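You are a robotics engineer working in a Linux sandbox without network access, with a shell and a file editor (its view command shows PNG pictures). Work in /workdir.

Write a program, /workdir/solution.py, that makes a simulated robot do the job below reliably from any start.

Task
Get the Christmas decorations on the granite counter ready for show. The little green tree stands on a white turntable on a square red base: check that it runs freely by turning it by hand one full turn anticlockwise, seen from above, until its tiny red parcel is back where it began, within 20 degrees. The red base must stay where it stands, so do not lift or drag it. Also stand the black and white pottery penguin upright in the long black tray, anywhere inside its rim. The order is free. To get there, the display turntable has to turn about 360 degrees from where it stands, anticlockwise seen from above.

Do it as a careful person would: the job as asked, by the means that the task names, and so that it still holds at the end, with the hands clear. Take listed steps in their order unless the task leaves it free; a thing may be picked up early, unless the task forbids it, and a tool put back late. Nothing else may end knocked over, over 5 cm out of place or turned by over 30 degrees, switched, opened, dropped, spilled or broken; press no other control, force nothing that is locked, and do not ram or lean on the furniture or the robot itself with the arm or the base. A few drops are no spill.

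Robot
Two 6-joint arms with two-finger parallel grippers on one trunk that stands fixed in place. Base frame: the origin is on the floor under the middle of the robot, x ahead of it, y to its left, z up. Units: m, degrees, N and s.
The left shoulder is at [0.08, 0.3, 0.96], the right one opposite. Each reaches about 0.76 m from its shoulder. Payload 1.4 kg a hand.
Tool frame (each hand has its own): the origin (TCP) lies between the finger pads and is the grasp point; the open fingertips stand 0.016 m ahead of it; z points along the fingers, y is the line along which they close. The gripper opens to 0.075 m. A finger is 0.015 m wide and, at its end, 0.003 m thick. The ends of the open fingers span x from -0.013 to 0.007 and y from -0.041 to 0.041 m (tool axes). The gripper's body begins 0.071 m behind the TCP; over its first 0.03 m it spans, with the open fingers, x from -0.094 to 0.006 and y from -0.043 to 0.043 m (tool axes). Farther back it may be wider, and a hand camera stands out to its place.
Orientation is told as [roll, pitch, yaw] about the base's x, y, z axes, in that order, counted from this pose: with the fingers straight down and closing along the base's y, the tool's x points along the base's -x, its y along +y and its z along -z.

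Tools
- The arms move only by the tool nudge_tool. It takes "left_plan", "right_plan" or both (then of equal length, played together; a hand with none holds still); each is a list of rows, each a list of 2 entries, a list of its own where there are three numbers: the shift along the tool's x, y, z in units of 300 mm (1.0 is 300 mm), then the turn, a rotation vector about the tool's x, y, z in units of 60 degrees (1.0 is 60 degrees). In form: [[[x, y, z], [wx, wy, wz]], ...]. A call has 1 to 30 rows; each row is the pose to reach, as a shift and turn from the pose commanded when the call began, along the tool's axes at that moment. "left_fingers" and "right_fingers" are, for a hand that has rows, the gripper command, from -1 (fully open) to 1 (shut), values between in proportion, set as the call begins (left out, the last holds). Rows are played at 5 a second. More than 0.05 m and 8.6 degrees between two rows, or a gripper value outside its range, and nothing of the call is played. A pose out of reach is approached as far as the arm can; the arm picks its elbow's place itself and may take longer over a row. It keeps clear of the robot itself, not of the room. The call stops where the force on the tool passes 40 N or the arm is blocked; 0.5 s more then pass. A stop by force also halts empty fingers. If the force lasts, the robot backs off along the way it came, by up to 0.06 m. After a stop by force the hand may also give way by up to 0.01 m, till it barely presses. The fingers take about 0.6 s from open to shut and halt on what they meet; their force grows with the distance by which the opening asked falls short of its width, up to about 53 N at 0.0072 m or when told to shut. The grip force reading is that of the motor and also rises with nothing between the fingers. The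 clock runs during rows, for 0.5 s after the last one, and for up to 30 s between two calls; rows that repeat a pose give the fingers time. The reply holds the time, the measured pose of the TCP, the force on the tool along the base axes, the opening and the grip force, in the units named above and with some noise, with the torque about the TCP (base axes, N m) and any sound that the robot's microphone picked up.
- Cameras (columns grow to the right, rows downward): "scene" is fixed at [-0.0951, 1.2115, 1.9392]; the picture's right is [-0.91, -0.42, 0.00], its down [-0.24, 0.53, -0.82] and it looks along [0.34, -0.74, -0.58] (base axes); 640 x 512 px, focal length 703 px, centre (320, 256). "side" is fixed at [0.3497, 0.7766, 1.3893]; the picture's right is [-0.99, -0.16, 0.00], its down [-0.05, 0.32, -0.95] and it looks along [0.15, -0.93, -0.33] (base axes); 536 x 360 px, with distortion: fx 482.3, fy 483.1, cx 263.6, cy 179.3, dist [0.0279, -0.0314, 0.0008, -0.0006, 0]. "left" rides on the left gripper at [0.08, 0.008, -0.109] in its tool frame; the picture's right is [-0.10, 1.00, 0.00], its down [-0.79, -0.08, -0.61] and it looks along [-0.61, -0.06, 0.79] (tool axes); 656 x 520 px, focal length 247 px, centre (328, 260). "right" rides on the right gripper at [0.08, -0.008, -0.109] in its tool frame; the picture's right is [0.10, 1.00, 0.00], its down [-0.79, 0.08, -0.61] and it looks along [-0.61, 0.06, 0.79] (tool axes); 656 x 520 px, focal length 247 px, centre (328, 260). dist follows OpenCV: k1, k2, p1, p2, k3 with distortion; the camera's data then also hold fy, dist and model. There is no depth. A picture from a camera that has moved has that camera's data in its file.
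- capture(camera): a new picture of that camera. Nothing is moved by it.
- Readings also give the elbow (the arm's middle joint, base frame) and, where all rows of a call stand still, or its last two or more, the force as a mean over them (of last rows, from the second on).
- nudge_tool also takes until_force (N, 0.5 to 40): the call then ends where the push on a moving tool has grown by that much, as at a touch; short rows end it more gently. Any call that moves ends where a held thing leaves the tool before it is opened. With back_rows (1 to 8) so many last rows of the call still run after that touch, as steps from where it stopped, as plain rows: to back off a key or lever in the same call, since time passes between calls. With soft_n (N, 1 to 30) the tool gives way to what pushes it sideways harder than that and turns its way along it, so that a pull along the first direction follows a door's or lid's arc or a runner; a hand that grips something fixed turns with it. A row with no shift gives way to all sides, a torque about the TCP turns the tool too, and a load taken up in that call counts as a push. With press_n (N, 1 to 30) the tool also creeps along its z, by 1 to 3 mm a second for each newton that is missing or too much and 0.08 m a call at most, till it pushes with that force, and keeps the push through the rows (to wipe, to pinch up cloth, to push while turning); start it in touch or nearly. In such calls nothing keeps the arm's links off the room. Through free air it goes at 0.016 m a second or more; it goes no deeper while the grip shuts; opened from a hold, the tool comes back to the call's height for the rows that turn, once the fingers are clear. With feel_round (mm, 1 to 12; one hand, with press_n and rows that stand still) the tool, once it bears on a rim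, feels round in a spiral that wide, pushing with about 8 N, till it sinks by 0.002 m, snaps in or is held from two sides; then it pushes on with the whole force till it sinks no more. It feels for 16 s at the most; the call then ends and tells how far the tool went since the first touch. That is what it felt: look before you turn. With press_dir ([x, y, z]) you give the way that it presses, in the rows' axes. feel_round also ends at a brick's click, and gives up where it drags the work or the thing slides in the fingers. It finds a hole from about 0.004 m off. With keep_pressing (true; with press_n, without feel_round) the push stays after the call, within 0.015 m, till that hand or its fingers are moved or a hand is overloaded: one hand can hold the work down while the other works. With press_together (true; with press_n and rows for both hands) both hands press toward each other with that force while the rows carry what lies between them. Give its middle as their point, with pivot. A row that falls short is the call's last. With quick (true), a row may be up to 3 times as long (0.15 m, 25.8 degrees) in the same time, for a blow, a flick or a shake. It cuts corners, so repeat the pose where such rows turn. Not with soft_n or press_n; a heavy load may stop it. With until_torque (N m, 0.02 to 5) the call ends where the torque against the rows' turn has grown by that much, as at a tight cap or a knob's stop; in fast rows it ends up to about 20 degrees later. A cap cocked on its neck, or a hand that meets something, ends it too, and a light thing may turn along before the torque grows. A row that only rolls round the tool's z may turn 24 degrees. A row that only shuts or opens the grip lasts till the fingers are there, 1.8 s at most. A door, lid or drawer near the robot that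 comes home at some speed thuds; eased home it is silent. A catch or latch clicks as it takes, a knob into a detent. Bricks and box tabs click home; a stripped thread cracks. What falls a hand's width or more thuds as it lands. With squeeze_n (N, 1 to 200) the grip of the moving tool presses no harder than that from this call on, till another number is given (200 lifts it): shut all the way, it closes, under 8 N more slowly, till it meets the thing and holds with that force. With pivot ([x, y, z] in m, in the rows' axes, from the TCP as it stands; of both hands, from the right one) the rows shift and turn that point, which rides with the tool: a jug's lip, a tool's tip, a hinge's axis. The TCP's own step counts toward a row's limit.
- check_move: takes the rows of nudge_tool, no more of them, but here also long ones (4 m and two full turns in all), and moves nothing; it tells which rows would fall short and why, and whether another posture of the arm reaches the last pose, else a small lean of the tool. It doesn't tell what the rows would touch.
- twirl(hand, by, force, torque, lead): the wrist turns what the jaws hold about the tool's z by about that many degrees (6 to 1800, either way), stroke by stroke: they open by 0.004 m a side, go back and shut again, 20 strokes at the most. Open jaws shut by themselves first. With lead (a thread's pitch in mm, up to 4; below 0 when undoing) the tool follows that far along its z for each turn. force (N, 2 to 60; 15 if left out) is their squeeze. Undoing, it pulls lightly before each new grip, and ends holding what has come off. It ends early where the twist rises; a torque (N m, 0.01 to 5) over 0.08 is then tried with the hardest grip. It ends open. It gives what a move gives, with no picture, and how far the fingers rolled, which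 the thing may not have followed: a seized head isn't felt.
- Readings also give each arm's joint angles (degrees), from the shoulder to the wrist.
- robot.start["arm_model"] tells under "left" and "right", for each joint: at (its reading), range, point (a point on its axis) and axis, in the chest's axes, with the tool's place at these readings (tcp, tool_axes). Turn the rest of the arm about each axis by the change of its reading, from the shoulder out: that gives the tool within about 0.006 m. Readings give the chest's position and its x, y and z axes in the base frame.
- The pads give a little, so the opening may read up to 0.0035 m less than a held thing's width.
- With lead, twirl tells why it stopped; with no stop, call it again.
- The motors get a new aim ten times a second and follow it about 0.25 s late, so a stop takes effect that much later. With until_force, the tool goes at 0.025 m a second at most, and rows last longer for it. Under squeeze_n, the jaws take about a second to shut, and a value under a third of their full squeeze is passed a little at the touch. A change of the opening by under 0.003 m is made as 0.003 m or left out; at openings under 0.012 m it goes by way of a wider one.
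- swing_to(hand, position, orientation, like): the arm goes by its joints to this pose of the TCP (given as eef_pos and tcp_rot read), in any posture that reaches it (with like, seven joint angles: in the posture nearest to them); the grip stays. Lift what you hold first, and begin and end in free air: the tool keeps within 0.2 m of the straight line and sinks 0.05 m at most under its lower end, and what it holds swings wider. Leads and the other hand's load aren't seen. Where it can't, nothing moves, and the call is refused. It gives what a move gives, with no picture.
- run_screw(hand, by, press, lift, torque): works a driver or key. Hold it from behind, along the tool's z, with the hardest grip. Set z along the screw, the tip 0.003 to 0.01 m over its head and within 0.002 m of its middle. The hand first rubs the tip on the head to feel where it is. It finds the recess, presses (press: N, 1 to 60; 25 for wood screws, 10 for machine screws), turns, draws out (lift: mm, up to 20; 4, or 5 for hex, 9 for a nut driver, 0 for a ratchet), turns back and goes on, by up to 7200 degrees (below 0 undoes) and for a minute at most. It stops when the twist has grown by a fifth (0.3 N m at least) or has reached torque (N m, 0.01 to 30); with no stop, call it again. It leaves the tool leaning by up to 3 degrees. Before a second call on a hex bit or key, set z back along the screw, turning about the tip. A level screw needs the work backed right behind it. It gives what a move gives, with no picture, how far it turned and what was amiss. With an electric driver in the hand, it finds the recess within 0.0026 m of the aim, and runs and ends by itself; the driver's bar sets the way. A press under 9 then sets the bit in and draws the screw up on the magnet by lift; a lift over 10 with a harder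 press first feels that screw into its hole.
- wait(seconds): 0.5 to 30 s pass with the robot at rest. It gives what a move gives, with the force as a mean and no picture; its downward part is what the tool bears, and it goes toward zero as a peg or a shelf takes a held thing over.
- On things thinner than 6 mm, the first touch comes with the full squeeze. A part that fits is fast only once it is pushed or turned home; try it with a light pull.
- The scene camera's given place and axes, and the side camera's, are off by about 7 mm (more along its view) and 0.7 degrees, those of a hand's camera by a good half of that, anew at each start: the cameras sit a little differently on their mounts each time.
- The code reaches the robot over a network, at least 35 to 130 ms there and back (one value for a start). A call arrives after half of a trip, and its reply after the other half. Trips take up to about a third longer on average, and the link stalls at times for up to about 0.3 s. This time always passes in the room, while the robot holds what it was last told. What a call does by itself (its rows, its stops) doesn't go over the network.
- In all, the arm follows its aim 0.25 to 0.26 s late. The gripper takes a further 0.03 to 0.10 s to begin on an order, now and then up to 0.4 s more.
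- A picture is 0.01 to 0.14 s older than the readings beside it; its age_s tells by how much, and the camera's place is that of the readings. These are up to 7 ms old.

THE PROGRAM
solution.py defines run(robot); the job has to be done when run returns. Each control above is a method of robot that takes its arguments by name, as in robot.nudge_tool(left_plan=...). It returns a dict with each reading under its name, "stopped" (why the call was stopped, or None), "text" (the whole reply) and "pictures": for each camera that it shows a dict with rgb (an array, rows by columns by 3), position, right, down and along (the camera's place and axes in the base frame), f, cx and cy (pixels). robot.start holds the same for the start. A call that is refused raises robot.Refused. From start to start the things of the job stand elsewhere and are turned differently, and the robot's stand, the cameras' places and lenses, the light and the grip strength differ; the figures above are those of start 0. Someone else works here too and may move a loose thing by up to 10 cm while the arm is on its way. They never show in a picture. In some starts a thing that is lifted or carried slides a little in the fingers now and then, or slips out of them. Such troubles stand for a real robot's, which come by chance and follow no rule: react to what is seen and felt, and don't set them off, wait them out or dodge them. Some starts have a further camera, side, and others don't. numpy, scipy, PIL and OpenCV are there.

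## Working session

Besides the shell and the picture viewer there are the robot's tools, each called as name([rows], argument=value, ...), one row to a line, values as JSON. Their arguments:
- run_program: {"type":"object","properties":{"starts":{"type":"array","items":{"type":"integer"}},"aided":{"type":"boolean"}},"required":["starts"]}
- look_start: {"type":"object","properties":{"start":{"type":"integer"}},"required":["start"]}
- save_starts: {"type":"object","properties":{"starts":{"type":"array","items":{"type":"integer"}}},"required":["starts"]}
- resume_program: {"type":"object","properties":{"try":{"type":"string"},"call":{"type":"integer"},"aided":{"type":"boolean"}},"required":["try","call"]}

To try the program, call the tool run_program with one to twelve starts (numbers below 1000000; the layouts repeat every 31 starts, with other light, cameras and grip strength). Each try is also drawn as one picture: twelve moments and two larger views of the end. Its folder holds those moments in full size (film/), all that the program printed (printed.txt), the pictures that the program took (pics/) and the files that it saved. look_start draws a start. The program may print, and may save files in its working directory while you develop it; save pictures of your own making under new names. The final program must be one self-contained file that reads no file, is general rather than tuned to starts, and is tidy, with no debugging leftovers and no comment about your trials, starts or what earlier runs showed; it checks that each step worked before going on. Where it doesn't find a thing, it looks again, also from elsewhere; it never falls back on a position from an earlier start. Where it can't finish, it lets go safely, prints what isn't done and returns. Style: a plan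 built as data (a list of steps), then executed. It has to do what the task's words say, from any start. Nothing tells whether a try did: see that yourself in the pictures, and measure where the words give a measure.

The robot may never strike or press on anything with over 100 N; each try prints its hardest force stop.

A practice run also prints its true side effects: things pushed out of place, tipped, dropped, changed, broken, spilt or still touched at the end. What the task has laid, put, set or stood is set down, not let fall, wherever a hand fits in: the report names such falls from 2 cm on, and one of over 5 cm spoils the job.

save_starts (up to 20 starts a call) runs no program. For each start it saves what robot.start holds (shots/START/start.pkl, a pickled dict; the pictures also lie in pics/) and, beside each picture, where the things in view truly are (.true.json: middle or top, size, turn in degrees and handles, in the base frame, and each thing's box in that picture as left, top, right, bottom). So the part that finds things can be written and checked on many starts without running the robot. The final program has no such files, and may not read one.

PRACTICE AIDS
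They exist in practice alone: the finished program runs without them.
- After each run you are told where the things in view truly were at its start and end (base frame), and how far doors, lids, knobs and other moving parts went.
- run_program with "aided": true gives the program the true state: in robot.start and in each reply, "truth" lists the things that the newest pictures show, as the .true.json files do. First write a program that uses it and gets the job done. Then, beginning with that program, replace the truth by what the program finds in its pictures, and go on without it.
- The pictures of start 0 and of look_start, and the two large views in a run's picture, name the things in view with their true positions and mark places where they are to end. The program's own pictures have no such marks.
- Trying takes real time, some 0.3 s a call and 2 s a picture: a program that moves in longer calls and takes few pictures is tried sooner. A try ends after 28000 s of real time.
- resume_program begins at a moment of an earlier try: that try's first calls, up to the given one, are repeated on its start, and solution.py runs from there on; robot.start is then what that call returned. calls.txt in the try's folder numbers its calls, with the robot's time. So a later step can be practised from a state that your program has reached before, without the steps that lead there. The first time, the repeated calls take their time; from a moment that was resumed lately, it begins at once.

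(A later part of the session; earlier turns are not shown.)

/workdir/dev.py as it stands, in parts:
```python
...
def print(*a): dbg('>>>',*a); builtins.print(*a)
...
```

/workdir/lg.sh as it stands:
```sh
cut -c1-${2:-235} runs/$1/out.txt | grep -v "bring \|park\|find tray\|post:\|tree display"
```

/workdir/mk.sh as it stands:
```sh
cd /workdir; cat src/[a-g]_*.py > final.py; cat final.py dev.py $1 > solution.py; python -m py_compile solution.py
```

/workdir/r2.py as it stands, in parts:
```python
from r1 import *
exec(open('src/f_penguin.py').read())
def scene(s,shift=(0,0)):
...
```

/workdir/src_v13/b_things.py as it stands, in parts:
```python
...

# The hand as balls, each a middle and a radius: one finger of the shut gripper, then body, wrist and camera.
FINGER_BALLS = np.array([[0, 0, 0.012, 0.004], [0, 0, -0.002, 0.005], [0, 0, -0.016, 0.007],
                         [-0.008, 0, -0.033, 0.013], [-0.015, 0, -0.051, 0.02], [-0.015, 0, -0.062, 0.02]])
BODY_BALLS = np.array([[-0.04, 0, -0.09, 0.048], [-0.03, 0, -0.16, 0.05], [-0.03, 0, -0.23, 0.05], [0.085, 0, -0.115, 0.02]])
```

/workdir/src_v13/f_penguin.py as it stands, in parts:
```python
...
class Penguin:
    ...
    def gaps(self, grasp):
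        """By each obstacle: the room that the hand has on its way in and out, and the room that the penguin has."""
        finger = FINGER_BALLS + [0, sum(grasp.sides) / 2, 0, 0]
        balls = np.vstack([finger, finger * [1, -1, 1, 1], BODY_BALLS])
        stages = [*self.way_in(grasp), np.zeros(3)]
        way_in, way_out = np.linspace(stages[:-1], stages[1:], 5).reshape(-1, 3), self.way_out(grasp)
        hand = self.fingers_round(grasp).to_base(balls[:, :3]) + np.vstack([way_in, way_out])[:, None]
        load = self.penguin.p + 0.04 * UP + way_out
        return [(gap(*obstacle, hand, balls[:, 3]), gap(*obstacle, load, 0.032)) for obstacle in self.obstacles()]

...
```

run_program(starts=[1018,1049,1080,1013,1017,999,1005,998,1006,994,997,1011], aided=true)

```text
start 1018: the program ran to its end; ended at 233 s after 60 calls; force stops 0; side effects: none; picture: runs/082_start1018/film.png
truly, at the start (base frame, m): display turntable middle [0.6, 0.331, 1.014], turned to 0.0 degrees (shut 0.0, open 360.0); pottery penguin middle [0.738, -0.011, 0.994], turned -157.0 degrees; black tray top [0.59, 0.008, 0.938], turned -89.0 degrees; turning tree display middle [0.6, 0.332, 0.959], turned -90.0 degrees; turning display switch middle [0.595, 0.395, 0.958], slid to 0.0 (shut 0.0, open 0.01); left stocking holder middle [0.295, -0.49, 0.893], turned -90.0 degrees; stocking loop middle [0.26, -0.491, 0.844], turned -91.0 degrees; long black tray middle [0.59, 0.008, 0.945], turned -89.0 degrees; tall cookie tin middle [0.65, 0.577, 1.048], turned -90.0 degrees; left christmas stocking middle [0.262, -0.488, 0.558], its own corners [[0.299, -0.392, 0.457], [0.246, -0.53, 0.342], [0.217, -0.602, 0.735], [0.262, -0.488, 0.821]], 20% lying open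; near cupboard left door middle [0.543, 0.448, 0.509], turned to 0.0 degrees (shut 0.0, open 88.0); near cupboard right door middle [0.543, -0.07, 0.509], turned to 0.0 degrees (shut 0.0, open 88.0)
truly, at the end (base frame, m): display turntable middle [0.6, 0.331, 1.014], turned to 0.0 degrees (shut 0.0, open 360.0); pottery penguin middle [0.59, 0.07, 0.998], turned -150.0 degrees; black tray top [0.59, 0.008, 0.938], turned -89.0 degrees; left stocking holder middle [0.295, -0.49, 0.893], turned -90.0 degrees; turning tree display middle [0.6, 0.332, 0.959], turned -90.0 degrees; turning display switch middle [0.595, 0.395, 0.958], slid to 0.0 (shut 0.0, open 0.01); stocking loop middle [0.26, -0.491, 0.844], turned -91.0 degrees; long black tray middle [0.59, 0.008, 0.945], turned -89.0 degrees
truly, parts that move: display turntable turns from 0 (shut) to 360 (open) degrees: 0 at the start, 0 to 0 on the way, 0 at the end; turning display switch slides from 0 (shut) to 10 (open) mm: 0 at the start, 0 to 0 on the way, 0 at the end; near cupboard left door turns from 0 (shut) to 88 (open) degrees: 0 at the start, 0 to 0 on the way, 0 at the end; near cupboard right door turns from 0 (shut) to 88 (open) degrees: 0 at the start, 0 to 0 on the way, 0 at the end
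Lift: the left arm fell short (stopped in row 14 (left hand): the held thing left the tool; the commanded pose is now the measured one).
The penguin stands in the tray, 6 mm from its middle line.

start 1049: the program ran to its end; ended at 139 s after 37 calls; force stops 0; side effects: none; picture: runs/082_start1049/film.png
truly, at the start (base frame, m): display turntable middle [0.6, 0.331, 1.014], turned to 0.0 degrees (shut 0.0, open 360.0); pottery penguin middle [0.738, -0.011, 0.994], turned -157.0 degrees; black tray top [0.59, 0.008, 0.938], turned -89.0 degrees; turning tree display middle [0.6, 0.332, 0.959], turned -90.0 degrees; turning display switch middle [0.595, 0.395, 0.958], slid to 0.0 (shut 0.0, open 0.01); left stocking holder middle [0.295, -0.49, 0.893], turned -90.0 degrees; stocking loop middle [0.26, -0.491, 0.844], turned -91.0 degrees; long black tray middle [0.59, 0.008, 0.945], turned -89.0 degrees; tall cookie tin middle [0.65, 0.577, 1.048], turned -90.0 degrees; left christmas stocking middle [0.262, -0.488, 0.558], its own corners [[0.299, -0.392, 0.457], [0.246, -0.53, 0.342], [0.217, -0.602, 0.735], [0.262, -0.488, 0.821]], 20% lying open; near cupboard left door middle [0.543, 0.448, 0.509], turned to 0.0 degrees (shut 0.0, open 88.0); near cupboard right door middle [0.543, -0.07, 0.509], turned to 0.0 degrees (shut 0.0, open 88.0)
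truly, at the end (base frame, m): display turntable middle [0.6, 0.331, 1.014], turned to 0.0 degrees (shut 0.0, open 360.0); pottery penguin middle [0.595, 0.069, 0.998], turned -157.0 degrees; black tray top [0.59, 0.008, 0.938], turned -89.0 degrees; left stocking holder middle [0.295, -0.49, 0.893], turned -90.0 degrees; turning tree display middle [0.6, 0.332, 0.959], turned -90.0 degrees; turning display switch middle [0.595, 0.395, 0.958], slid to 0.0 (shut 0.0, open 0.01); stocking loop middle [0.26, -0.491, 0.844], turned -91.0 degrees; long black tray middle [0.59, 0.008, 0.945], turned -89.0 degrees
truly, parts that move: display turntable turns from 0 (shut) to 360 (open) degrees: 0 at the start, 0 to 0 on the way, 0 at the end; turning display switch slides from 0 (shut) to 10 (open) mm: 0 at the start, 0 to 0 on the way, 0 at the end; near cupboard left door turns from 0 (shut) to 88 (open) degrees: 0 at the start, 0 to 0 on the way, 0 at the end; near cupboard right door turns from 0 (shut) to 88 (open) degrees: 0 at the start, 0 to 0 on the way, 0 at the end
The penguin stands in the tray, 10 mm from its middle line.

start 1080: the program ran to its end; ended at 122 s after 31 calls; force stops 0; side effects: none; picture: runs/082_start1080/film.png
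truly, at the start (base frame, m): display turntable middle [0.6, 0.331, 1.014], turned to 0.0 degrees (shut 0.0, open 360.0); pottery penguin middle [0.738, -0.011, 0.994], turned -157.0 degrees; black tray top [0.59, 0.008, 0.938], turned -89.0 degrees; turning tree display middle [0.6, 0.332, 0.959], turned -90.0 degrees; turning display switch middle [0.595, 0.395, 0.958], slid to 0.0 (shut 0.0, open 0.01); left stocking holder middle [0.295, -0.49, 0.893], turned -90.0 degrees; stocking loop middle [0.26, -0.491, 0.844], turned -91.0 degrees; long black tray middle [0.59, 0.008, 0.945], turned -89.0 degrees; tall cookie tin middle [0.65, 0.577, 1.048], turned -90.0 degrees; left christmas stocking middle [0.262, -0.488, 0.558], its own corners [[0.299, -0.392, 0.457], [0.246, -0.53, 0.342], [0.217, -0.602, 0.735], [0.262, -0.488, 0.821]], 20% lying open; near cupboard left door middle [0.543, 0.448, 0.509], turned to 0.0 degrees (shut 0.0, open 88.0); near cupboard right door middle [0.543, -0.07, 0.509], turned to 0.0 degrees (shut 0.0, open 88.0)
truly, at the end (base frame, m): display turntable middle [0.6, 0.331, 1.014], turned to 0.0 degrees (shut 0.0, open 360.0); pottery penguin middle [0.595, 0.068, 0.998], turned -157.0 degrees; black tray top [0.59, 0.008, 0.938], turned -89.0 degrees; left stocking holder middle [0.295, -0.49, 0.893], turned -90.0 degrees; turning tree display middle [0.6, 0.332, 0.959], turned -90.0 degrees; turning display switch middle [0.595, 0.395, 0.958], slid to 0.0 (shut 0.0, open 0.01); stocking loop middle [0.26, -0.491, 0.844], turned -91.0 degrees; long black tray middle [0.59, 0.008, 0.945], turned -89.0 degrees
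truly, parts that move: display turntable turns from 0 (shut) to 360 (open) degrees: 0 at the start, 0 to 0 on the way, 0 at the end; turning display switch slides from 0 (shut) to 10 (open) mm: 0 at the start, 0 to 0 on the way, 0 at the end; near cupboard left door turns from 0 (shut) to 88 (open) degrees: 0 at the start, 0 to 0 on the way, 0 at the end; near cupboard right door turns from 0 (shut) to 88 (open) degrees: 0 at the start, 0 to 0 on the way, 0 at the end
The penguin stands in the tray, 16 mm from its middle line.

start 1013: the program ran to its end; ended at 214 s after 39 calls; force stops 0; side effects: none; picture: runs/082_start1013/film.png
truly, at the start (base frame, m): display turntable middle [0.6, 0.153, 1.014], turned to 0.0 degrees (shut 0.0, open 360.0); pottery penguin middle [0.729, -0.127, 0.994], turned 21.0 degrees; black tray top [0.6, -0.161, 0.938], turned -90.0 degrees; turning display switch middle [0.595, 0.217, 0.958], slid to 0.0 (shut 0.0, open 0.01); long black tray middle [0.6, -0.161, 0.945], turned -90.0 degrees; turning tree display middle [0.6, 0.154, 0.959], turned -90.0 degrees; tall cookie tin middle [0.65, 0.399, 1.048], turned -90.0 degrees; left stocking holder middle [0.295, -0.64, 0.893], turned -90.0 degrees; cookie tin lid middle [0.65, 0.399, 1.155], turned -90.0 degrees; near cupboard left door middle [0.543, 0.298, 0.509], turned to 0.0 degrees (shut 0.0, open 88.0); near cupboard right door middle [0.543, -0.22, 0.509], turned to 0.0 degrees (shut 0.0, open 88.0)
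truly, at the end (base frame, m): display turntable middle [0.6, 0.153, 1.014], turned to 0.0 degrees (shut 0.0, open 360.0); pottery penguin middle [0.817, -0.141, 0.994], turned 15.0 degrees; black tray top [0.6, -0.161, 0.938], turned -90.0 degrees; turning display switch middle [0.595, 0.217, 0.958], slid to 0.0 (shut 0.0, open 0.01); turning tree display middle [0.6, 0.154, 0.959], turned -90.0 degrees; long black tray middle [0.6, -0.161, 0.945], turned -90.0 degrees; tall cookie tin middle [0.65, 0.399, 1.048], turned -90.0 degrees; cookie tin lid middle [0.65, 0.399, 1.155], turned -90.0 degrees; near cupboard left door middle [0.543, 0.298, 0.509], turned to 0.0 degrees (shut 0.0, open 88.0); left stocking holder middle [0.295, -0.64, 0.893], turned -90.0 degrees
truly, parts that move: display turntable turns from 0 (shut) to 360 (open) degrees: 0 at the start, 0 to 0 on the way, 0 at the end; turning display switch slides from 0 (shut) to 10 (open) mm: 0 at the start, 0 to 0 on the way, 0 at the end; near cupboard left door turns from 0 (shut) to 88 (open) degrees: 0 at the start, 0 to 0 on the way, 0 at the end; near cupboard right door turns from 0 (shut) to 88 (open) degrees: 0 at the start, 0 to 0 on the way, 0 at the end
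Approach: the penguin is no longer where it stood.
Reach head: the penguin is no longer where it stood.
Reach head: the penguin is no longer where it stood.
Not done: stand the penguin in the tray.

start 1017: the program ran to its end; ended at 102 s after 31 calls; force stops 0; side effects: none; picture: runs/082_start1017/film.png
truly, at the start (base frame, m): display turntable middle [0.6, 0.156, 1.014], turned to 0.0 degrees (shut 0.0, open 360.0); pottery penguin middle [0.739, -0.152, 0.994], turned 169.0 degrees; black tray top [0.6, -0.158, 0.938], turned -90.0 degrees; turning display switch middle [0.595, 0.22, 0.958], slid to 0.0 (shut 0.0, open 0.01); long black tray middle [0.6, -0.158, 0.945], turned -90.0 degrees; turning tree display middle [0.6, 0.157, 0.959], turned -90.0 degrees; tall cookie tin middle [0.65, 0.402, 1.048], turned -90.0 degrees; left stocking holder middle [0.295, -0.64, 0.893], turned -90.0 degrees; stocking loop middle [0.26, -0.641, 0.844], turned -91.0 degrees; cookie tin lid middle [0.65, 0.402, 1.155], turned -90.0 degrees; near cupboard left door middle [0.543, 0.298, 0.509], turned to 0.0 degrees (shut 0.0, open 88.0); near cupboard right door middle [0.543, -0.22, 0.509], turned to 0.0 degrees (shut 0.0, open 88.0)
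truly, at the end (base frame, m): display turntable middle [0.6, 0.156, 1.014], turned to 0.0 degrees (shut 0.0, open 360.0); pottery penguin middle [0.605, -0.133, 0.998], turned 169.0 degrees; black tray top [0.6, -0.158, 0.938], turned -90.0 degrees; turning display switch middle [0.595, 0.22, 0.958], slid to 0.0 (shut 0.0, open 0.01); turning tree display middle [0.6, 0.157, 0.959], turned -90.0 degrees; long black tray middle [0.6, -0.158, 0.945], turned -90.0 degrees; tall cookie tin middle [0.65, 0.402, 1.048], turned -90.0 degrees; cookie tin lid middle [0.65, 0.402, 1.155], turned -90.0 degrees; near cupboard left door middle [0.543, 0.298, 0.509], turned to 0.0 degrees (shut 0.0, open 88.0); left stocking holder middle [0.295, -0.64, 0.893], turned -90.0 degrees
truly, parts that move: display turntable turns from 0 (shut) to 360 (open) degrees: 0 at the start, 0 to 0 on the way, 0 at the end; turning display switch slides from 0 (shut) to 10 (open) mm: 0 at the start, 0 to 0 on the way, 0 at the end; near cupboard left door turns from 0 (shut) to 88 (open) degrees: 0 at the start, 0 to 0 on the way, 0 at the end; near cupboard right door turns from 0 (shut) to 88 (open) degrees: 0 at the start, 0 to 0 on the way, 0 at the end
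The penguin stands in the tray, 3 mm from its middle line.

start 999: the program ran to its end; ended at 110 s after 34 calls; force stops 0; side effects: none; picture: runs/082_start999/film.png
truly, at the start (base frame, m): display turntable middle [0.6, 0.079, 1.014], turned to 0.0 degrees (shut 0.0, open 360.0); pottery penguin middle [0.727, -0.164, 0.994], turned -98.0 degrees; black tray top [0.6, -0.235, 0.938], turned -90.0 degrees; long black tray middle [0.6, -0.235, 0.945], turned -90.0 degrees; turning display switch middle [0.595, 0.143, 0.958], slid to 0.0 (shut 0.0, open 0.01); tall cookie tin middle [0.65, 0.325, 1.048], turned -90.0 degrees; turning tree display middle [0.6, 0.08, 0.959], turned -90.0 degrees; left stocking holder middle [0.295, -0.64, 0.893], turned -90.0 degrees; stocking loop middle [0.26, -0.641, 0.844], turned -91.0 degrees; cookie tin lid middle [0.65, 0.325, 1.155], turned -90.0 degrees; near cupboard left door middle [0.543, 0.298, 0.509], turned to 0.0 degrees (shut 0.0, open 88.0); near cupboard right door middle [0.543, -0.22, 0.509], turned to 0.0 degrees (shut 0.0, open 88.0)
truly, at the end (base frame, m): display turntable middle [0.6, 0.079, 1.014], turned to 0.0 degrees (shut 0.0, open 360.0); pottery penguin middle [0.602, -0.122, 0.998], turned -98.0 degrees; black tray top [0.6, -0.235, 0.938], turned -90.0 degrees; turning display switch middle [0.595, 0.143, 0.958], slid to 0.0 (shut 0.0, open 0.01); tall cookie tin middle [0.65, 0.325, 1.048], turned -90.0 degrees; long black tray middle [0.6, -0.235, 0.945], turned -90.0 degrees; turning tree display middle [0.6, 0.08, 0.959], turned -90.0 degrees; cookie tin lid middle [0.65, 0.325, 1.155], turned -90.0 degrees; near cupboard left door middle [0.543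, 0.298, 0.509], turned to 0.0 degrees (shut 0.0, open 88.0); left stocking holder middle [0.295, -0.64, 0.893], turned -90.0 degrees
truly, parts that move: display turntable turns from 0 (shut) to 360 (open) degrees: 0 at the start, 0 to 0 on the way, 0 at the end; turning display switch slides from 0 (shut) to 10 (open) mm: 0 at the start, 0 to 0 on the way, 0 at the end; near cupboard left door turns from 0 (shut) to 88 (open) degrees: 0 at the start, 0 to 0 on the way, 0 at the end; near cupboard right door turns from 0 (shut) to 88 (open) degrees: 0 at the start, 0 to 0 on the way, 0 at the end
The penguin stands in the tray, 4 mm from its middle line.

start 1005: the program ran to its end; ended at 183 s after 46 calls; force stops 0; side effects: none; picture: runs/082_start1005/film.png
truly, at the start (base frame, m): display turntable middle [0.6, 0.289, 1.014], turned to 0.0 degrees (shut 0.0, open 360.0); pottery penguin middle [0.721, 0.054, 0.994], turned -89.0 degrees; black tray top [0.588, -0.1, 0.938], turned 89.0 degrees; turning tree display middle [0.6, 0.29, 0.959], turned -90.0 degrees; turning display switch middle [0.595, 0.353, 0.958], slid to 0.0 (shut 0.0, open 0.01); left stocking holder middle [0.295, -0.54, 0.893], turned -90.0 degrees; stocking loop middle [0.26, -0.541, 0.844], turned -91.0 degrees; long black tray middle [0.588, -0.1, 0.945], turned 89.0 degrees; tall cookie tin middle [0.65, 0.535, 1.048], turned -90.0 degrees; left christmas stocking middle [0.262, -0.538, 0.558], its own corners [[0.299, -0.442, 0.457], [0.246, -0.58, 0.342], [0.217, -0.652, 0.735], [0.262, -0.538, 0.821]], 20% lying open; near cupboard left door middle [0.543, 0.398, 0.509], turned to 0.0 degrees (shut 0.0, open 88.0); near cupboard right door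 middle [0.543, -0.12, 0.509], turned to 0.0 degrees (shut 0.0, open 88.0); cookie tin lid middle [0.65, 0.535, 1.155], turned -90.0 degrees
truly, at the end (base frame, m): display turntable middle [0.6, 0.289, 1.014], turned to 0.0 degrees (shut 0.0, open 360.0); pottery penguin middle [0.582, 0.007, 0.998], turned -82.0 degrees; black tray top [0.588, -0.1, 0.938], turned 89.0 degrees; turning tree display middle [0.6, 0.29, 0.959], turned -90.0 degrees; turning display switch middle [0.595, 0.353, 0.958], slid to 0.0 (shut 0.0, open 0.01); long black tray middle [0.588, -0.1, 0.945], turned 89.0 degrees; left stocking holder middle [0.295, -0.54, 0.893], turned -90.0 degrees; stocking loop middle [0.26, -0.541, 0.844], turned -91.0 degrees; tall cookie tin middle [0.65, 0.535, 1.048], turned -90.0 degrees
truly, parts that move: display turntable turns from 0 (shut) to 360 (open) degrees: 0 at the start, 0 to 0 on the way, 0 at the end; turning display switch slides from 0 (shut) to 10 (open) mm: 0 at the start, 0 to 0 on the way, 0 at the end; near cupboard left door turns from 0 (shut) to 88 (open) degrees: 0 at the start, 0 to 0 on the way, 0 at the end; near cupboard right door turns from 0 (shut) to 88 (open) degrees: 0 at the start, 0 to 0 on the way, 0 at the end
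Approach: the penguin is no longer where it stood.
The penguin stands in the tray, 8 mm from its middle line.

start 998: the program ran to its end; ended at 106 s after 33 calls; force stops 0; side effects: none; picture: runs/082_start998/film.png
truly, at the start (base frame, m): display turntable middle [0.55, 0.267, 1.014], turned to 0.0 degrees (shut 0.0, open 360.0); pottery penguin middle [0.678, 0.005, 0.994], turned -160.0 degrees; black tray top [0.55, -0.047, 0.938], turned -90.0 degrees; left stocking holder middle [0.245, -0.49, 0.893], turned -90.0 degrees; turning display switch middle [0.545, 0.331, 0.958], slid to 0.0 (shut 0.0, open 0.01); turning tree display middle [0.55, 0.268, 0.959], turned -90.0 degrees; stocking loop middle [0.21, -0.491, 0.844], turned -91.0 degrees; long black tray middle [0.55, -0.047, 0.945], turned -90.0 degrees; tall cookie tin middle [0.6, 0.512, 1.048], turned -90.0 degrees; left christmas stocking middle [0.212, -0.488, 0.558], its own corners [[0.249, -0.392, 0.457], [0.196, -0.53, 0.342], [0.167, -0.602, 0.735], [0.212, -0.488, 0.821]], 20% lying open
truly, at the end (base frame, m): display turntable middle [0.55, 0.267, 1.014], turned to 0.0 degrees (shut 0.0, open 360.0); pottery penguin middle [0.549, 0.068, 0.998], turned -160.0 degrees; black tray top [0.544, -0.046, 0.938], turned -88.0 degrees; turning tree display middle [0.55, 0.268, 0.959], turned -90.0 degrees; turning display switch middle [0.545, 0.331, 0.958], slid to 0.0 (shut 0.0, open 0.01); long black tray middle [0.544, -0.046, 0.945], turned -88.0 degrees; left stocking holder middle [0.245, -0.49, 0.893], turned -90.0 degrees; stocking loop middle [0.21, -0.491, 0.844], turned -91.0 degrees; tall cookie tin middle [0.6, 0.512, 1.048], turned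 -90.0 degrees; cookie tin lid middle [0.6, 0.512, 1.155], turned -90.0 degrees
truly, parts that move: display turntable turns from 0 (shut) to 360 (open) degrees: 0 at the start, 0 to 0 on the way, 0 at the end; turning display switch slides from 0 (shut) to 10 (open) mm: 0 at the start, 0 to 0 on the way, 0 at the end
The penguin stands in the tray, 13 mm from its middle line.

start 1006: the program ran to its end; ended at 124 s after 39 calls; force stops 0; side effects: none; picture: runs/082_start1006/film.png
truly, at the start (base frame, m): display turntable middle [0.55, 0.327, 1.014], turned to 0.0 degrees (shut 0.0, open 360.0); pottery penguin middle [0.686, 0.021, 0.994], turned 72.0 degrees; black tray top [0.541, 0.051, 0.938], turned 94.0 degrees; left stocking holder middle [0.245, -0.49, 0.893], turned -90.0 degrees; turning tree display middle [0.55, 0.328, 0.959], turned -90.0 degrees; stocking loop middle [0.21, -0.491, 0.844], turned -91.0 degrees; long black tray middle [0.541, 0.051, 0.945], turned 94.0 degrees; left christmas stocking middle [0.212, -0.488, 0.558], its own corners [[0.249, -0.392, 0.457], [0.196, -0.53, 0.342], [0.167, -0.602, 0.735], [0.212, -0.488, 0.821]], 20% lying open; tall cookie tin middle [0.6, 0.573, 1.048], turned -90.0 degrees
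truly, at the end (base frame, m): display turntable middle [0.55, 0.327, 1.014], turned to 0.0 degrees (shut 0.0, open 360.0); pottery penguin middle [0.546, 0.047, 0.998], turned 71.0 degrees; black tray top [0.541, 0.051, 0.938], turned 94.0 degrees; turning tree display middle [0.55, 0.328, 0.959], turned -90.0 degrees; left stocking holder middle [0.245, -0.49, 0.893], turned -90.0 degrees; long black tray middle [0.541, 0.051, 0.945], turned 94.0 degrees; stocking loop middle [0.21, -0.491, 0.844], turned -91.0 degrees; tall cookie tin middle [0.6, 0.573, 1.048], turned -90.0 degrees; cookie tin lid middle [0.6, 0.573, 1.155], turned -90.0 degrees
truly, parts that move: display turntable turns from 0 (shut) to 360 (open) degrees: 0 at the start, 0 to 0 on the way, 0 at the end
The penguin stands in the tray, 11 mm from its middle line.

start 994: the program ran to its end; ended at 183 s after 45 calls; force stops 0; side effects: none; picture: runs/082_start994/film.png
truly, at the start (base frame, m): display turntable middle [0.55, 0.202, 1.014], turned to 0.0 degrees (shut 0.0, open 360.0); pottery penguin middle [0.675, -0.042, 0.994], turned -90.0 degrees; black tray top [0.55, -0.112, 0.938], turned -90.0 degrees; turning display switch middle [0.545, 0.266, 0.958], slid to 0.0 (shut 0.0, open 0.01); turning tree display middle [0.55, 0.203, 0.959], turned -90.0 degrees; long black tray middle [0.55, -0.112, 0.945], turned -90.0 degrees; tall cookie tin middle [0.6, 0.448, 1.048], turned -90.0 degrees; left christmas stocking middle [0.212, -0.538, 0.558], its own corners [[0.249, -0.442, 0.457], [0.196, -0.58, 0.342], [0.167, -0.652, 0.735], [0.212, -0.538, 0.821]], 20% lying open; cookie tin lid middle [0.6, 0.448, 1.155], turned -90.0 degrees; near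 cupboard left door middle [0.493, 0.398, 0.509], turned to 0.0 degrees (shut 0.0, open 88.0)
truly, at the end (base frame, m): display turntable middle [0.55, 0.202, 1.014], turned to 0.0 degrees (shut 0.0, open 360.0); pottery penguin middle [0.541, -0.078, 0.998], turned -88.0 degrees; black tray top [0.55, -0.112, 0.938], turned -90.0 degrees; turning display switch middle [0.545, 0.266, 0.958], slid to 0.0 (shut 0.0, open 0.01); long black tray middle [0.55, -0.112, 0.945], turned -90.0 degrees; turning tree display middle [0.55, 0.203, 0.959], turned -90.0 degrees; tall cookie tin middle [0.6, 0.448, 1.048], turned -90.0 degrees; cookie tin lid middle [0.6, 0.448, 1.155], turned -90.0 degrees; near cupboard left door middle [0.493, 0.398, 0.509], turned to 0.0 degrees (shut 0.0, open 88.0)
truly, parts that move: display turntable turns from 0 (shut) to 360 (open) degrees: 0 at the start, 0 to 0 on the way, 0 at the end; turning display switch slides from 0 (shut) to 10 (open) mm: 0 at the start, 0 to 0 on the way, 0 at the end; near cupboard left door turns from 0 (shut) to 88 (open) degrees: 0 at the start, 0 to 0 on the way, 0 at the end
Approach: the penguin is no longer where it stood.
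The penguin stands in the tray, 7 mm from its middle line.

start 997: the program ran to its end; ended at 191 s after 46 calls; force stops 0; side effects: none; picture: runs/082_start997/film.png
truly, at the start (base frame, m): display turntable middle [0.55, 0.257, 1.014], turned to 0.0 degrees (shut 0.0, open 360.0); pottery penguin middle [0.683, -0.006, 0.994], turned -171.0 degrees; black tray top [0.55, -0.057, 0.938], turned -90.0 degrees; left stocking holder middle [0.245, -0.49, 0.893], turned -90.0 degrees; turning display switch middle [0.545, 0.321, 0.958], slid to 0.0 (shut 0.0, open 0.01); turning tree display middle [0.55, 0.258, 0.959], turned -90.0 degrees; stocking loop middle [0.21, -0.491, 0.844], turned -91.0 degrees; long black tray middle [0.55, -0.057, 0.945], turned -90.0 degrees; tall cookie tin middle [0.6, 0.503, 1.048], turned -90.0 degrees; left christmas stocking middle [0.212, -0.488, 0.558], its own corners [[0.249, -0.392, 0.457], [0.196, -0.53, 0.342], [0.167, -0.602, 0.735], [0.212, -0.488, 0.821]], 20% lying open; near cupboard left door middle [0.493, 0.448, 0.509], turned to 0.0 degrees (shut 0.0, open 88.0)
truly, at the end (base frame, m): display turntable middle [0.55, 0.257, 1.014], turned to 0.0 degrees (shut 0.0, open 360.0); pottery penguin middle [0.545, 0.051, 0.998], turned -155.0 degrees; black tray top [0.55, -0.057, 0.938], turned -90.0 degrees; turning tree display middle [0.55, 0.258, 0.959], turned -90.0 degrees; turning display switch middle [0.545, 0.321, 0.958], slid to 0.0 (shut 0.0, open 0.01); long black tray middle [0.55, -0.057, 0.945], turned -90.0 degrees; left stocking holder middle [0.245, -0.49, 0.893], turned -90.0 degrees; stocking loop middle [0.21, -0.491, 0.844], turned -91.0 degrees; tall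 cookie tin middle [0.6, 0.503, 1.048], turned -90.0 degrees; cookie tin lid middle [0.6, 0.503, 1.155], turned -90.0 degrees
truly, parts that move: display turntable turns from 0 (shut) to 360 (open) degrees: 0 at the start, 0 to 0 on the way, 0 at the end; turning display switch slides from 0 (shut) to 10 (open) mm: 0 at the start, 0 to 0 on the way, 0 at the end; near cupboard left door turns from 0 (shut) to 88 (open) degrees: 0 at the start, 0 to 0 on the way, 0 at the end
Approach: the penguin is no longer where it stood.
The penguin stands in the tray, 5 mm from its middle line.

start 1011: the program ran to its end; ended at 104 s after 31 calls; force stops 0; side effects: none; picture: runs/082_start1011/film.png
truly, at the start (base frame, m): display turntable middle [0.55, 0.214, 1.014], turned to 0.0 degrees (shut 0.0, open 360.0); pottery penguin middle [0.677, -0.034, 0.994], turned -122.0 degrees; black tray top [0.55, -0.1, 0.938], turned -90.0 degrees; turning display switch middle [0.545, 0.278, 0.958], slid to 0.0 (shut 0.0, open 0.01); turning tree display middle [0.55, 0.215, 0.959], turned -90.0 degrees; left stocking holder middle [0.245, -0.59, 0.893], turned -90.0 degrees; stocking loop middle [0.21, -0.591, 0.844], turned -91.0 degrees; long black tray middle [0.55, -0.1, 0.945], turned -90.0 degrees; tall cookie tin middle [0.6, 0.46, 1.048], turned -90.0 degrees; near cupboard left door middle [0.493, 0.348, 0.509], turned to 0.0 degrees (shut 0.0, open 88.0); left christmas stocking middle [0.212, -0.588, 0.558], its own corners [[0.249, -0.492, 0.457], [0.196, -0.63, 0.342], [0.167, -0.702, 0.735], [0.212, -0.588, 0.821]], 20% lying open; cookie tin lid middle [0.6, 0.46, 1.155], turned -90.0 degrees; near cupboard right door middle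 [0.493, -0.17, 0.509], turned to 0.0 degrees (shut 0.0, open 88.0)
truly, at the end (base frame, m): display turntable middle [0.55, 0.214, 1.014], turned to 0.0 degrees (shut 0.0, open 360.0); pottery penguin middle [0.557, -0.034, 0.998], turned -122.0 degrees; black tray top [0.55, -0.1, 0.938], turned -90.0 degrees; turning display switch middle [0.545, 0.278, 0.958], slid to 0.0 (shut 0.0, open 0.01); turning tree display middle [0.55, 0.215, 0.959], turned -90.0 degrees; long black tray middle [0.55, -0.1, 0.945], turned -90.0 degrees; tall cookie tin middle [0.6, 0.46, 1.048], turned -90.0 degrees; left stocking holder middle [0.245, -0.59, 0.893], turned -90.0 degrees; stocking loop middle [0.21, -0.591, 0.844], turned -91.0 degrees; near cupboard left door middle [0.493, 0.348, 0.509], turned to 0.0 degrees (shut 0.0, open 88.0); cookie tin lid middle [0.6, 0.46, 1.155], turned -90.0 degrees
truly, parts that move: display turntable turns from 0 (shut) to 360 (open) degrees: 0 at the start, 0 to 0 on the way, 0 at the end; turning display switch slides from 0 (shut) to 10 (open) mm: 0 at the start, 0 to 0 on the way, 0 at the end; near cupboard left door turns from 0 (shut) to 88 (open) degrees: 0 at the start, 0 to 0 on the way, 0 at the end; near cupboard right door turns from 0 (shut) to 88 (open) degrees: 0 at the start, 0 to 0 on the way, 0 at the end
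The penguin stands in the tray, 7 mm from its middle line.
```

```bash
cd /workdir && sh lg.sh 082_start1013 230 | tail -36; for d in runs/082_*; do echo $d $(grep GRASP $d/out.txt | tail -1 | cut -c1-110); done; python - <<'E'
import cv2,glob,numpy as np
fs=sorted(glob.glob('/workdir/runs/082_start1013/pics/*right.png'))
print(fs[-4:])
ims=[cv2.rotate(cv2.imread(f),cv2.ROTATE_180) for f in fs[-3:]]
cv2.imwrite('/workdir/pics/q1.png',np.hstack([cv2.resize(i[100:480,150:520],None,fx=1.5,fy=1.5,interpolation=cv2.INTER_CUBIC) for i in ims]))
E
```

```text
    GRASP right az 18 dip -5 roll -35 short 0.026 gaps [  3. 180.  -0.   8. 227.  -3.] sides (0.026, 0.026) penguin [ 0.8327 -0.1263  0.9589] yaw 6 place [ 0.6133 -0.1977  0.9557] post [-0.084 -0.081 -0.001]
    find penguin: [ 0.834  -0.1319  0.953 ] tilt 0 q 0.95 l 0.92 yaw 167 head in tool [-159.8   10.9  372.1] | true [0.817, -0.141, 0.994] 15.0 0
    GRASP right az 18 dip -5 roll -35 short 0.026 gaps [  3. 177.   0.   8. 224.  -2.] sides (0.026, 0.026) penguin [ 0.8353 -0.1325  0.9536] yaw 171 place [ 0.6141 -0.2044  0.9524] post [-0.084 -0.083 -0.001]
#15 t=108.5 approach r at [ 0.6926 -0.1418  1.1083] dip 19 az 18 lag [-4.1  0.5  1.8] [-0.   0.4 -0.2] F [-7.0, -2.0, -2.6] w 0.0515 g 0.1 el 50.7 
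    find penguin: [ 0.8201 -0.1426  0.9531] tilt 2 q 0.83 l 0.94 yaw 13 head in tool [ 31.5 -22.  131.5] | true [0.817, -0.141, 0.994] 15.0 0
    GRASP right az 12 dip -2 roll -35 short 0.016 gaps [ 10. 167.   6.   8. 216.   6.] sides (0.026, 0.026) penguin [ 0.8201 -0.1426  0.9531] yaw 13 place [ 0.5987 -0.1896  0.9534] post [-0.084 -0.083  0.001]
#17 t=119.6 approach r at [ 0.7465 -0.1295  1.0751] dip 0 az 12 lag [-1.6 -1.4  3.2] [0.1 0.2 0.1] F [-5.7, -1.8, 0.2] w 0.0515 g 0.0 el 60.2 
    follow penguin: [ 0.8147 -0.1403  0.9515] tilt 3 q 0.80 l 0.52 yaw 17 head in tool [30.9 -3.7 61. ] | true [0.817, -0.141, 0.994] 15.0 0
    GRASP right az 12 dip 1 roll -35 short 0.013 gaps [ 17. 169.   6.   8. 216.   7.] sides (0.026, 0.026) penguin [ 0.8147 -0.1403  0.9515] yaw 17 place [ 0.5934 -0.1876  0.9461] post [-0.084 -0.083 -0.002]
#19 t=123.9 approach r at [ 0.7825 -0.1194  1.0871] dip -1 az 12 lag [-1.7 -0.5  9.3] [ 0.1 -0.8 -0.1] F [-10.1, -1.9, -1.3] w 0.0515 g 0.0 el 31.0 
    follow penguin: [ 0.8174 -0.1416  0.9509] tilt 3 q 0.79 l 0.40 yaw 15 head in tool [44.6  0.6 24.2] | true [0.817, -0.141, 0.994] 15.0 0
    GRASP right az 12 dip 1 roll -35 short 0.013 gaps [ 17. 169.   6.   8. 216.   7.] sides (0.026, 0.026) penguin [ 0.8174 -0.1416  0.9509] yaw 15 place [ 0.5961 -0.1888  0.9438] post [-0.084 -0.083 -0.003]
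#21 t=128.2 reach_head r at [ 0.7972 -0.1379  1.0519] dip -1 az 12 lag [-2.8  3.3 12.4] [ 0.1 -1.  -0. ] F [-9.9, -2.1, 0.4] w 0.0515 g 0.0 el 33.1 
    follow penguin: NONE | true [0.817, -0.141, 0.994] 15.0 0
    find penguin: NONE | true [0.817, -0.141, 0.994] 15.0 0
>>> Reach head: the penguin is no longer where it stood.
#23 t=135.1 withdraw/let_go r at [ 0.7348 -0.1299  1.0968] dip -1 az 12 lag [  3.6  -0.6 -11.5] [-0.2  1.2  0.1] F [8.1, 0.7, 1.0] w 0.0515 g 0.0 el 63.6 
    find penguin: [ 0.8388 -0.1243  0.9574] tilt 1 q 0.98 l 0.84 yaw 10 head in tool [-244.2  -47.6  397.9] | true [0.817, -0.141, 0.994] 15.0 0
    GRASP right az 18 dip -5 roll -35 short 0.026 gaps [  3. 180.   0.   8. 226.  -2.] sides (0.026, 0.026) penguin [ 0.8329 -0.1253  0.9591] yaw 11 place [ 0.6129 -0.1968  0.9561] post [-0.083 -0.082 -0.002]
    find penguin: [ 0.8251 -0.1375  0.9559] tilt 2 q 0.93 l 0.86 yaw 1 head in tool [-154.2    8.6  365.3] | true [0.817, -0.141, 0.994] 15.0 0
    GRASP right az 18 dip -5 roll -35 short 0.026 gaps [  4. 178.  -0.   8. 226.  -4.] sides (0.026, 0.026) penguin [ 0.8343 -0.1349  0.9543] yaw 7 place [ 0.6148 -0.2063  0.9525] post [-0.083 -0.081 -0.001]
#30 t=183.3 approach r at [ 0.6925 -0.1422  1.1108] dip 19 az 18 lag [-3.1  1.   3.5] [ 0.4  0.1 -0.2] F [-11.1, -1.9, -4.6] w 0.0515 g 0.1 el 50.8 
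    find penguin: [ 0.8243 -0.1411  0.9531] tilt 3 q 0.86 l 0.92 yaw 14 head in tool [ 33.4 -19.8 133.9] | true [0.817, -0.141, 0.994] 15.0 0
    GRASP right az 12 dip -2 roll -35 short 0.016 gaps [ 12. 168.   6.   8. 217.   5.] sides (0.026, 0.026) penguin [ 0.8243 -0.1411  0.9531] yaw 14 place [ 0.6047 -0.188   0.9456] post [-0.083 -0.081 -0.003]
#32 t=192.1 approach r at [ 0.7475 -0.1305  1.0743] dip -1 az 12 lag [-0.9 -2.5  4.6] [0.  0.2 0.3] F [-8.1, -2.0, -0.2] w 0.0515 g 0.0 el 61.9 
    follow penguin: [ 0.8134 -0.1412  0.951 ] tilt 2 q 0.78 l 0.47 yaw 12 head in tool [31.6 -2.5 59.7] | true [0.817, -0.141, 0.994] 15.0 0
    GRASP right az 12 dip 1 roll -35 short 0.013 gaps [ 18. 170.   7.   8. 218.   5.] sides (0.026, 0.026) penguin [ 0.8134 -0.1412  0.951 ] yaw 12 place [ 0.5936 -0.188   0.9483] post [-0.083 -0.081 -0.001]
#34 t=196.9 approach r at [ 0.7815 -0.1199  1.0871] dip -1 az 12 lag [-1.2 -0.4  9.5] [ 0.5 -1.   0.2] F [-9.4, -3.8, -1.7] w 0.0515 g 0.0 el 30.7 
    follow penguin: [ 0.8173 -0.1397  0.951 ] tilt 3 q 0.81 l 0.38 yaw 13 head in tool [42.8  2.4 26.2] | true [0.817, -0.141, 0.994] 15.0 0
    GRASP right az 12 dip 1 roll -35 short 0.013 gaps [ 18. 170.   7.   8. 217.   5.] sides (0.026, 0.026) penguin [ 0.8173 -0.1397  0.951 ] yaw 13 place [ 0.5976 -0.1866  0.9432] post [-0.083 -0.081 -0.003]
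#36 t=201.4 reach_head r at [ 0.7991 -0.1374  1.0509] dip -1 az 12 lag [-0.9  1.7 11.3] [ 0.1 -0.9 -0. ] F [-1.3, 0.5, 0.1] w 0.0515 g 0.1 el 30.8 
    follow penguin: NONE | true [0.817, -0.141, 0.994] 15.0 0
    find penguin: NONE | true [0.817, -0.141, 0.994] 15.0 0
>>> Reach head: the penguin is no longer where it stood.
#38 t=207.4 withdraw/let_go r at [ 0.7358 -0.1292  1.0957] dip -1 az 12 lag [  2.6  -0.4 -11.6] [-0.5  1.3  0. ] F [6.8, 1.8, 0.2] w 0.0515 g 0.1 el 62.9 
>>> Not done: stand the penguin in the tray.
runs/082_start1005 GRASP left az -18 dip 13 roll 0 short 0 gaps [ 17. 33. 8. 129.] sides (0.0375, 0.0375) penguin [0.7492
runs/082_start1006 GRASP left az -12 dip 19 roll 0 short 0 gaps [ 32. 147. 24. 8. 175. 44.] sides (0.0375, 0.0375) pengui
runs/082_start1011 GRASP right az 0 dip 22 roll 0 short 0 gaps [ 33. 130. 66. 8. 145. 84.] sides (0.0375, 0.0375) penguin
runs/082_start1013 GRASP right az 12 dip 1 roll -35 short 0.013 gaps [ 18. 170. 7. 8. 217. 5.] sides (0.026, 0.026) pen
runs/082_start1017 GRASP right az -6 dip 16 roll 0 short 0 gaps [ 25. 167. 10. 8. 190. 13.] sides (0.024, 0.0375) penguin
runs/082_start1018 GRASP left az -30 dip 7 roll 0 short 0.013 gaps [ 11. 122. 14. 8. 168. 28.] sides (0.0375, 0.0375) pen
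runs/082_start1049 GRASP left az -30 dip 4 roll 0 short 0.016 gaps [ 5. 121. 7. 8. 172. 20.] sides (0.0375, 0.0375) pen
runs/082_start1080 GRASP left az -30 dip 4 roll 0 short 0.019 gaps [ 6. 123. 7. 8. 174. 19.] sides (0.0375, 0.0375) pen
runs/082_start994 GRASP right az 24 dip 4 roll -35 short 0 gaps [ 12. 84. 20. 8. 123. 44.] sides (0.0375, 0.0375) pengu
runs/082_start997 GRASP left az -24 dip 4 roll 0 short 0.007 gaps [ 9. 25. 39. 8. 101. 43.] sides (0.029, 0.0375) peng
runs/082_start998 GRASP left az -36 dip 16 roll 0 short 0 gaps [17. 39. 10. 8. 98. 36.] sides (0.0375, 0.0375) penguin [0.6
runs/082_start999 GRASP right az -18 dip 19 roll 0 short 0.013 gaps [29. 79. 7. 8. 99. 16.] sides (0.0375, 0.0375) penguin
['/workdir/runs/082_start1013/pics/044_right.png', '/workdir/runs/082_start1013/pics/046_right.png', '/workdir/runs/082_start1013/pics/049_right.png', '/workdir/runs/082_start1013/pics/051_right.png']
```

View /workdir/pics/q1.png

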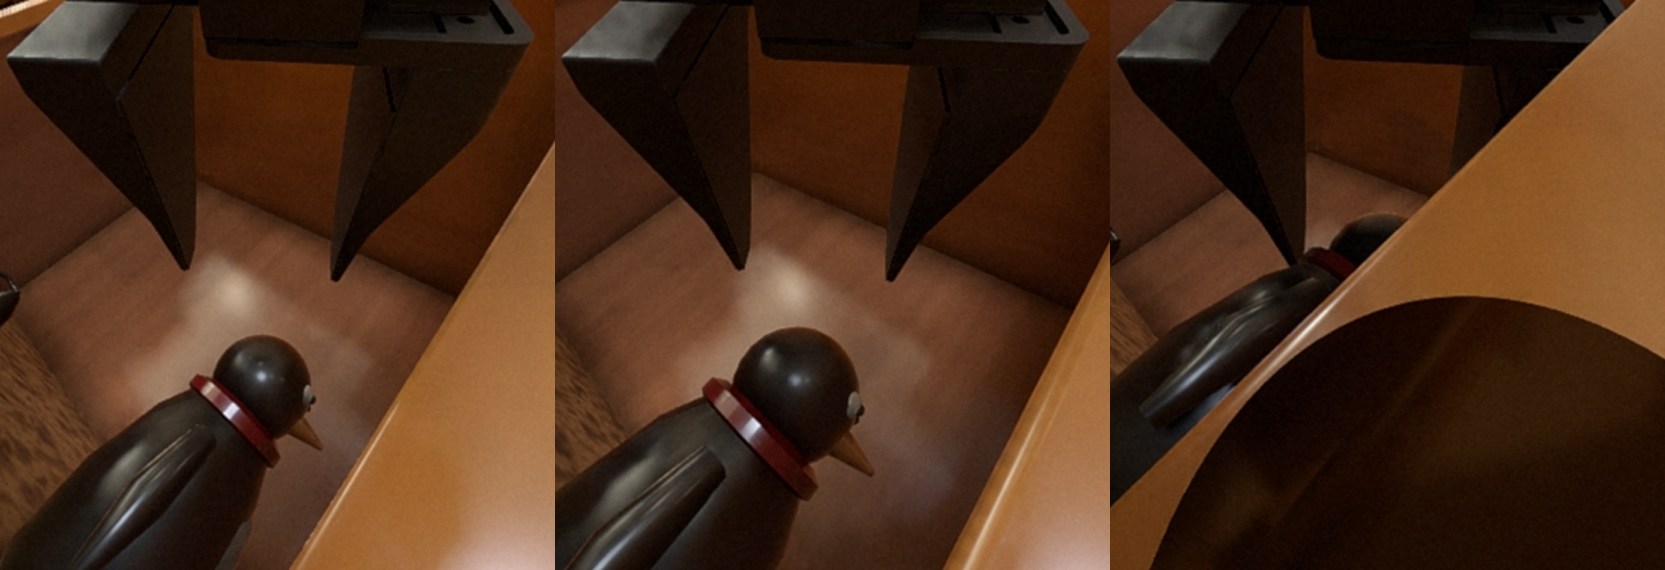

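```bash
cd /workdir && python - <<'E'
p='src/b_things.py'; s=open(p).read()
def rep(a,b):
    global s
    assert s.count(a)==1,a
    s=s.replace(a,b)
rep('''# The hand as balls, each a middle and a radius: one finger of the shut gripper, then body, wrist and camera.
''','''# The hand as balls, each a middle and a radius: one finger of the shut gripper;
# body, wrist and camera; and the camera's line of sight to what is between the fingers.
''')
rep('''[0.085, 0, -0.115, 0.02]])
''','''[0.085, 0, -0.115, 0.02]])
SIGHT_BALLS = np.linspace([0.07, 0, -0.095, 0.003], [0.03, 0, -0.03, 0.012], 4)
''')
open(p,'w').write(s)
p='src/f_penguin.py'; s=open(p).read()
rep('''finger * [1, -1, 1, 1], BODY_BALLS])''','''finger * [1, -1, 1, 1], BODY_BALLS, SIGHT_BALLS])''')
open(p,'w').write(s)
E
grep -n "park" runs/082_start1013/out.txt | head -2 | cut -c1-80
```

```text
16:#9 t=59.6 withdraw/park_all/park r at [ 0.3116 -0.2097  1.0031] dip 79 az 1 l
42:#24 t=141.2 withdraw/park_all/park r at [ 0.3101 -0.2092  1.0018] dip 80 az -
```

```bash
cd /workdir && echo "082_start1013 59.6" >> resume_from.txt && sh mk.sh xx.py
```

```text
(no output)
```

resume_program(try="082_start1013", call=9, aided=true)

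```text
start 1013: the program ran to its end; ended at 408 s after 74 calls; force stops 1, the hardest at 42 N; side effects: none; picture: runs/083_start1013/film.png
truly, at the start (base frame, m): display turntable middle [0.6, 0.153, 1.014], turned to 0.0 degrees (shut 0.0, open 360.0); pottery penguin middle [0.729, -0.127, 0.994], turned 21.0 degrees; black tray top [0.6, -0.161, 0.938], turned -90.0 degrees; turning display switch middle [0.595, 0.217, 0.958], slid to 0.0 (shut 0.0, open 0.01); long black tray middle [0.6, -0.161, 0.945], turned -90.0 degrees; turning tree display middle [0.6, 0.154, 0.959], turned -90.0 degrees; tall cookie tin middle [0.65, 0.399, 1.048], turned -90.0 degrees; left stocking holder middle [0.295, -0.64, 0.893], turned -90.0 degrees; cookie tin lid middle [0.65, 0.399, 1.155], turned -90.0 degrees; near cupboard left door middle [0.543, 0.298, 0.509], turned to 0.0 degrees (shut 0.0, open 88.0); near cupboard right door middle [0.543, -0.22, 0.509], turned to 0.0 degrees (shut 0.0, open 88.0)
truly, at the end (base frame, m): display turntable middle [0.6, 0.153, 1.014], turned to 0.0 degrees (shut 0.0, open 360.0); pottery penguin middle [0.823, -0.146, 0.994], turned 25.0 degrees; black tray top [0.6, -0.161, 0.938], turned -90.0 degrees; turning display switch middle [0.595, 0.217, 0.958], slid to 0.0 (shut 0.0, open 0.01); turning tree display middle [0.6, 0.154, 0.959], turned -90.0 degrees; long black tray middle [0.6, -0.161, 0.945], turned -90.0 degrees; tall cookie tin middle [0.65, 0.399, 1.048], turned -90.0 degrees; cookie tin lid middle [0.65, 0.399, 1.155], turned -90.0 degrees; near cupboard left door middle [0.543, 0.298, 0.509], turned to 0.0 degrees (shut 0.0, open 88.0); left stocking holder middle [0.295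, -0.64, 0.893], turned -90.0 degrees
truly, parts that move: display turntable turns from 0 (shut) to 360 (open) degrees: 0 at the start, 0 to 0 on the way, 0 at the end; turning display switch slides from 0 (shut) to 10 (open) mm: 0 at the start, 0 to 0 on the way, 0 at the end; near cupboard left door turns from 0 (shut) to 88 (open) degrees: 0 at the start, 0 to 0 on the way, 0 at the end; near cupboard right door turns from 0 (shut) to 88 (open) degrees: 0 at the start, 0 to 0 on the way, 0 at the end
Grip: the penguin is not in the fingers.
Reach head: the penguin is no longer where it stood.
Withdraw: the right arm fell short (stopped in row 14 (right hand): the force on the tool passed its limit at 42 N (the readings are from after the stop); the commanded pose is now the measured one).
Reach head: the penguin is no longer where it stood.
Reach head: something holds the hand back.
Not done: stand the penguin in the tray.
```

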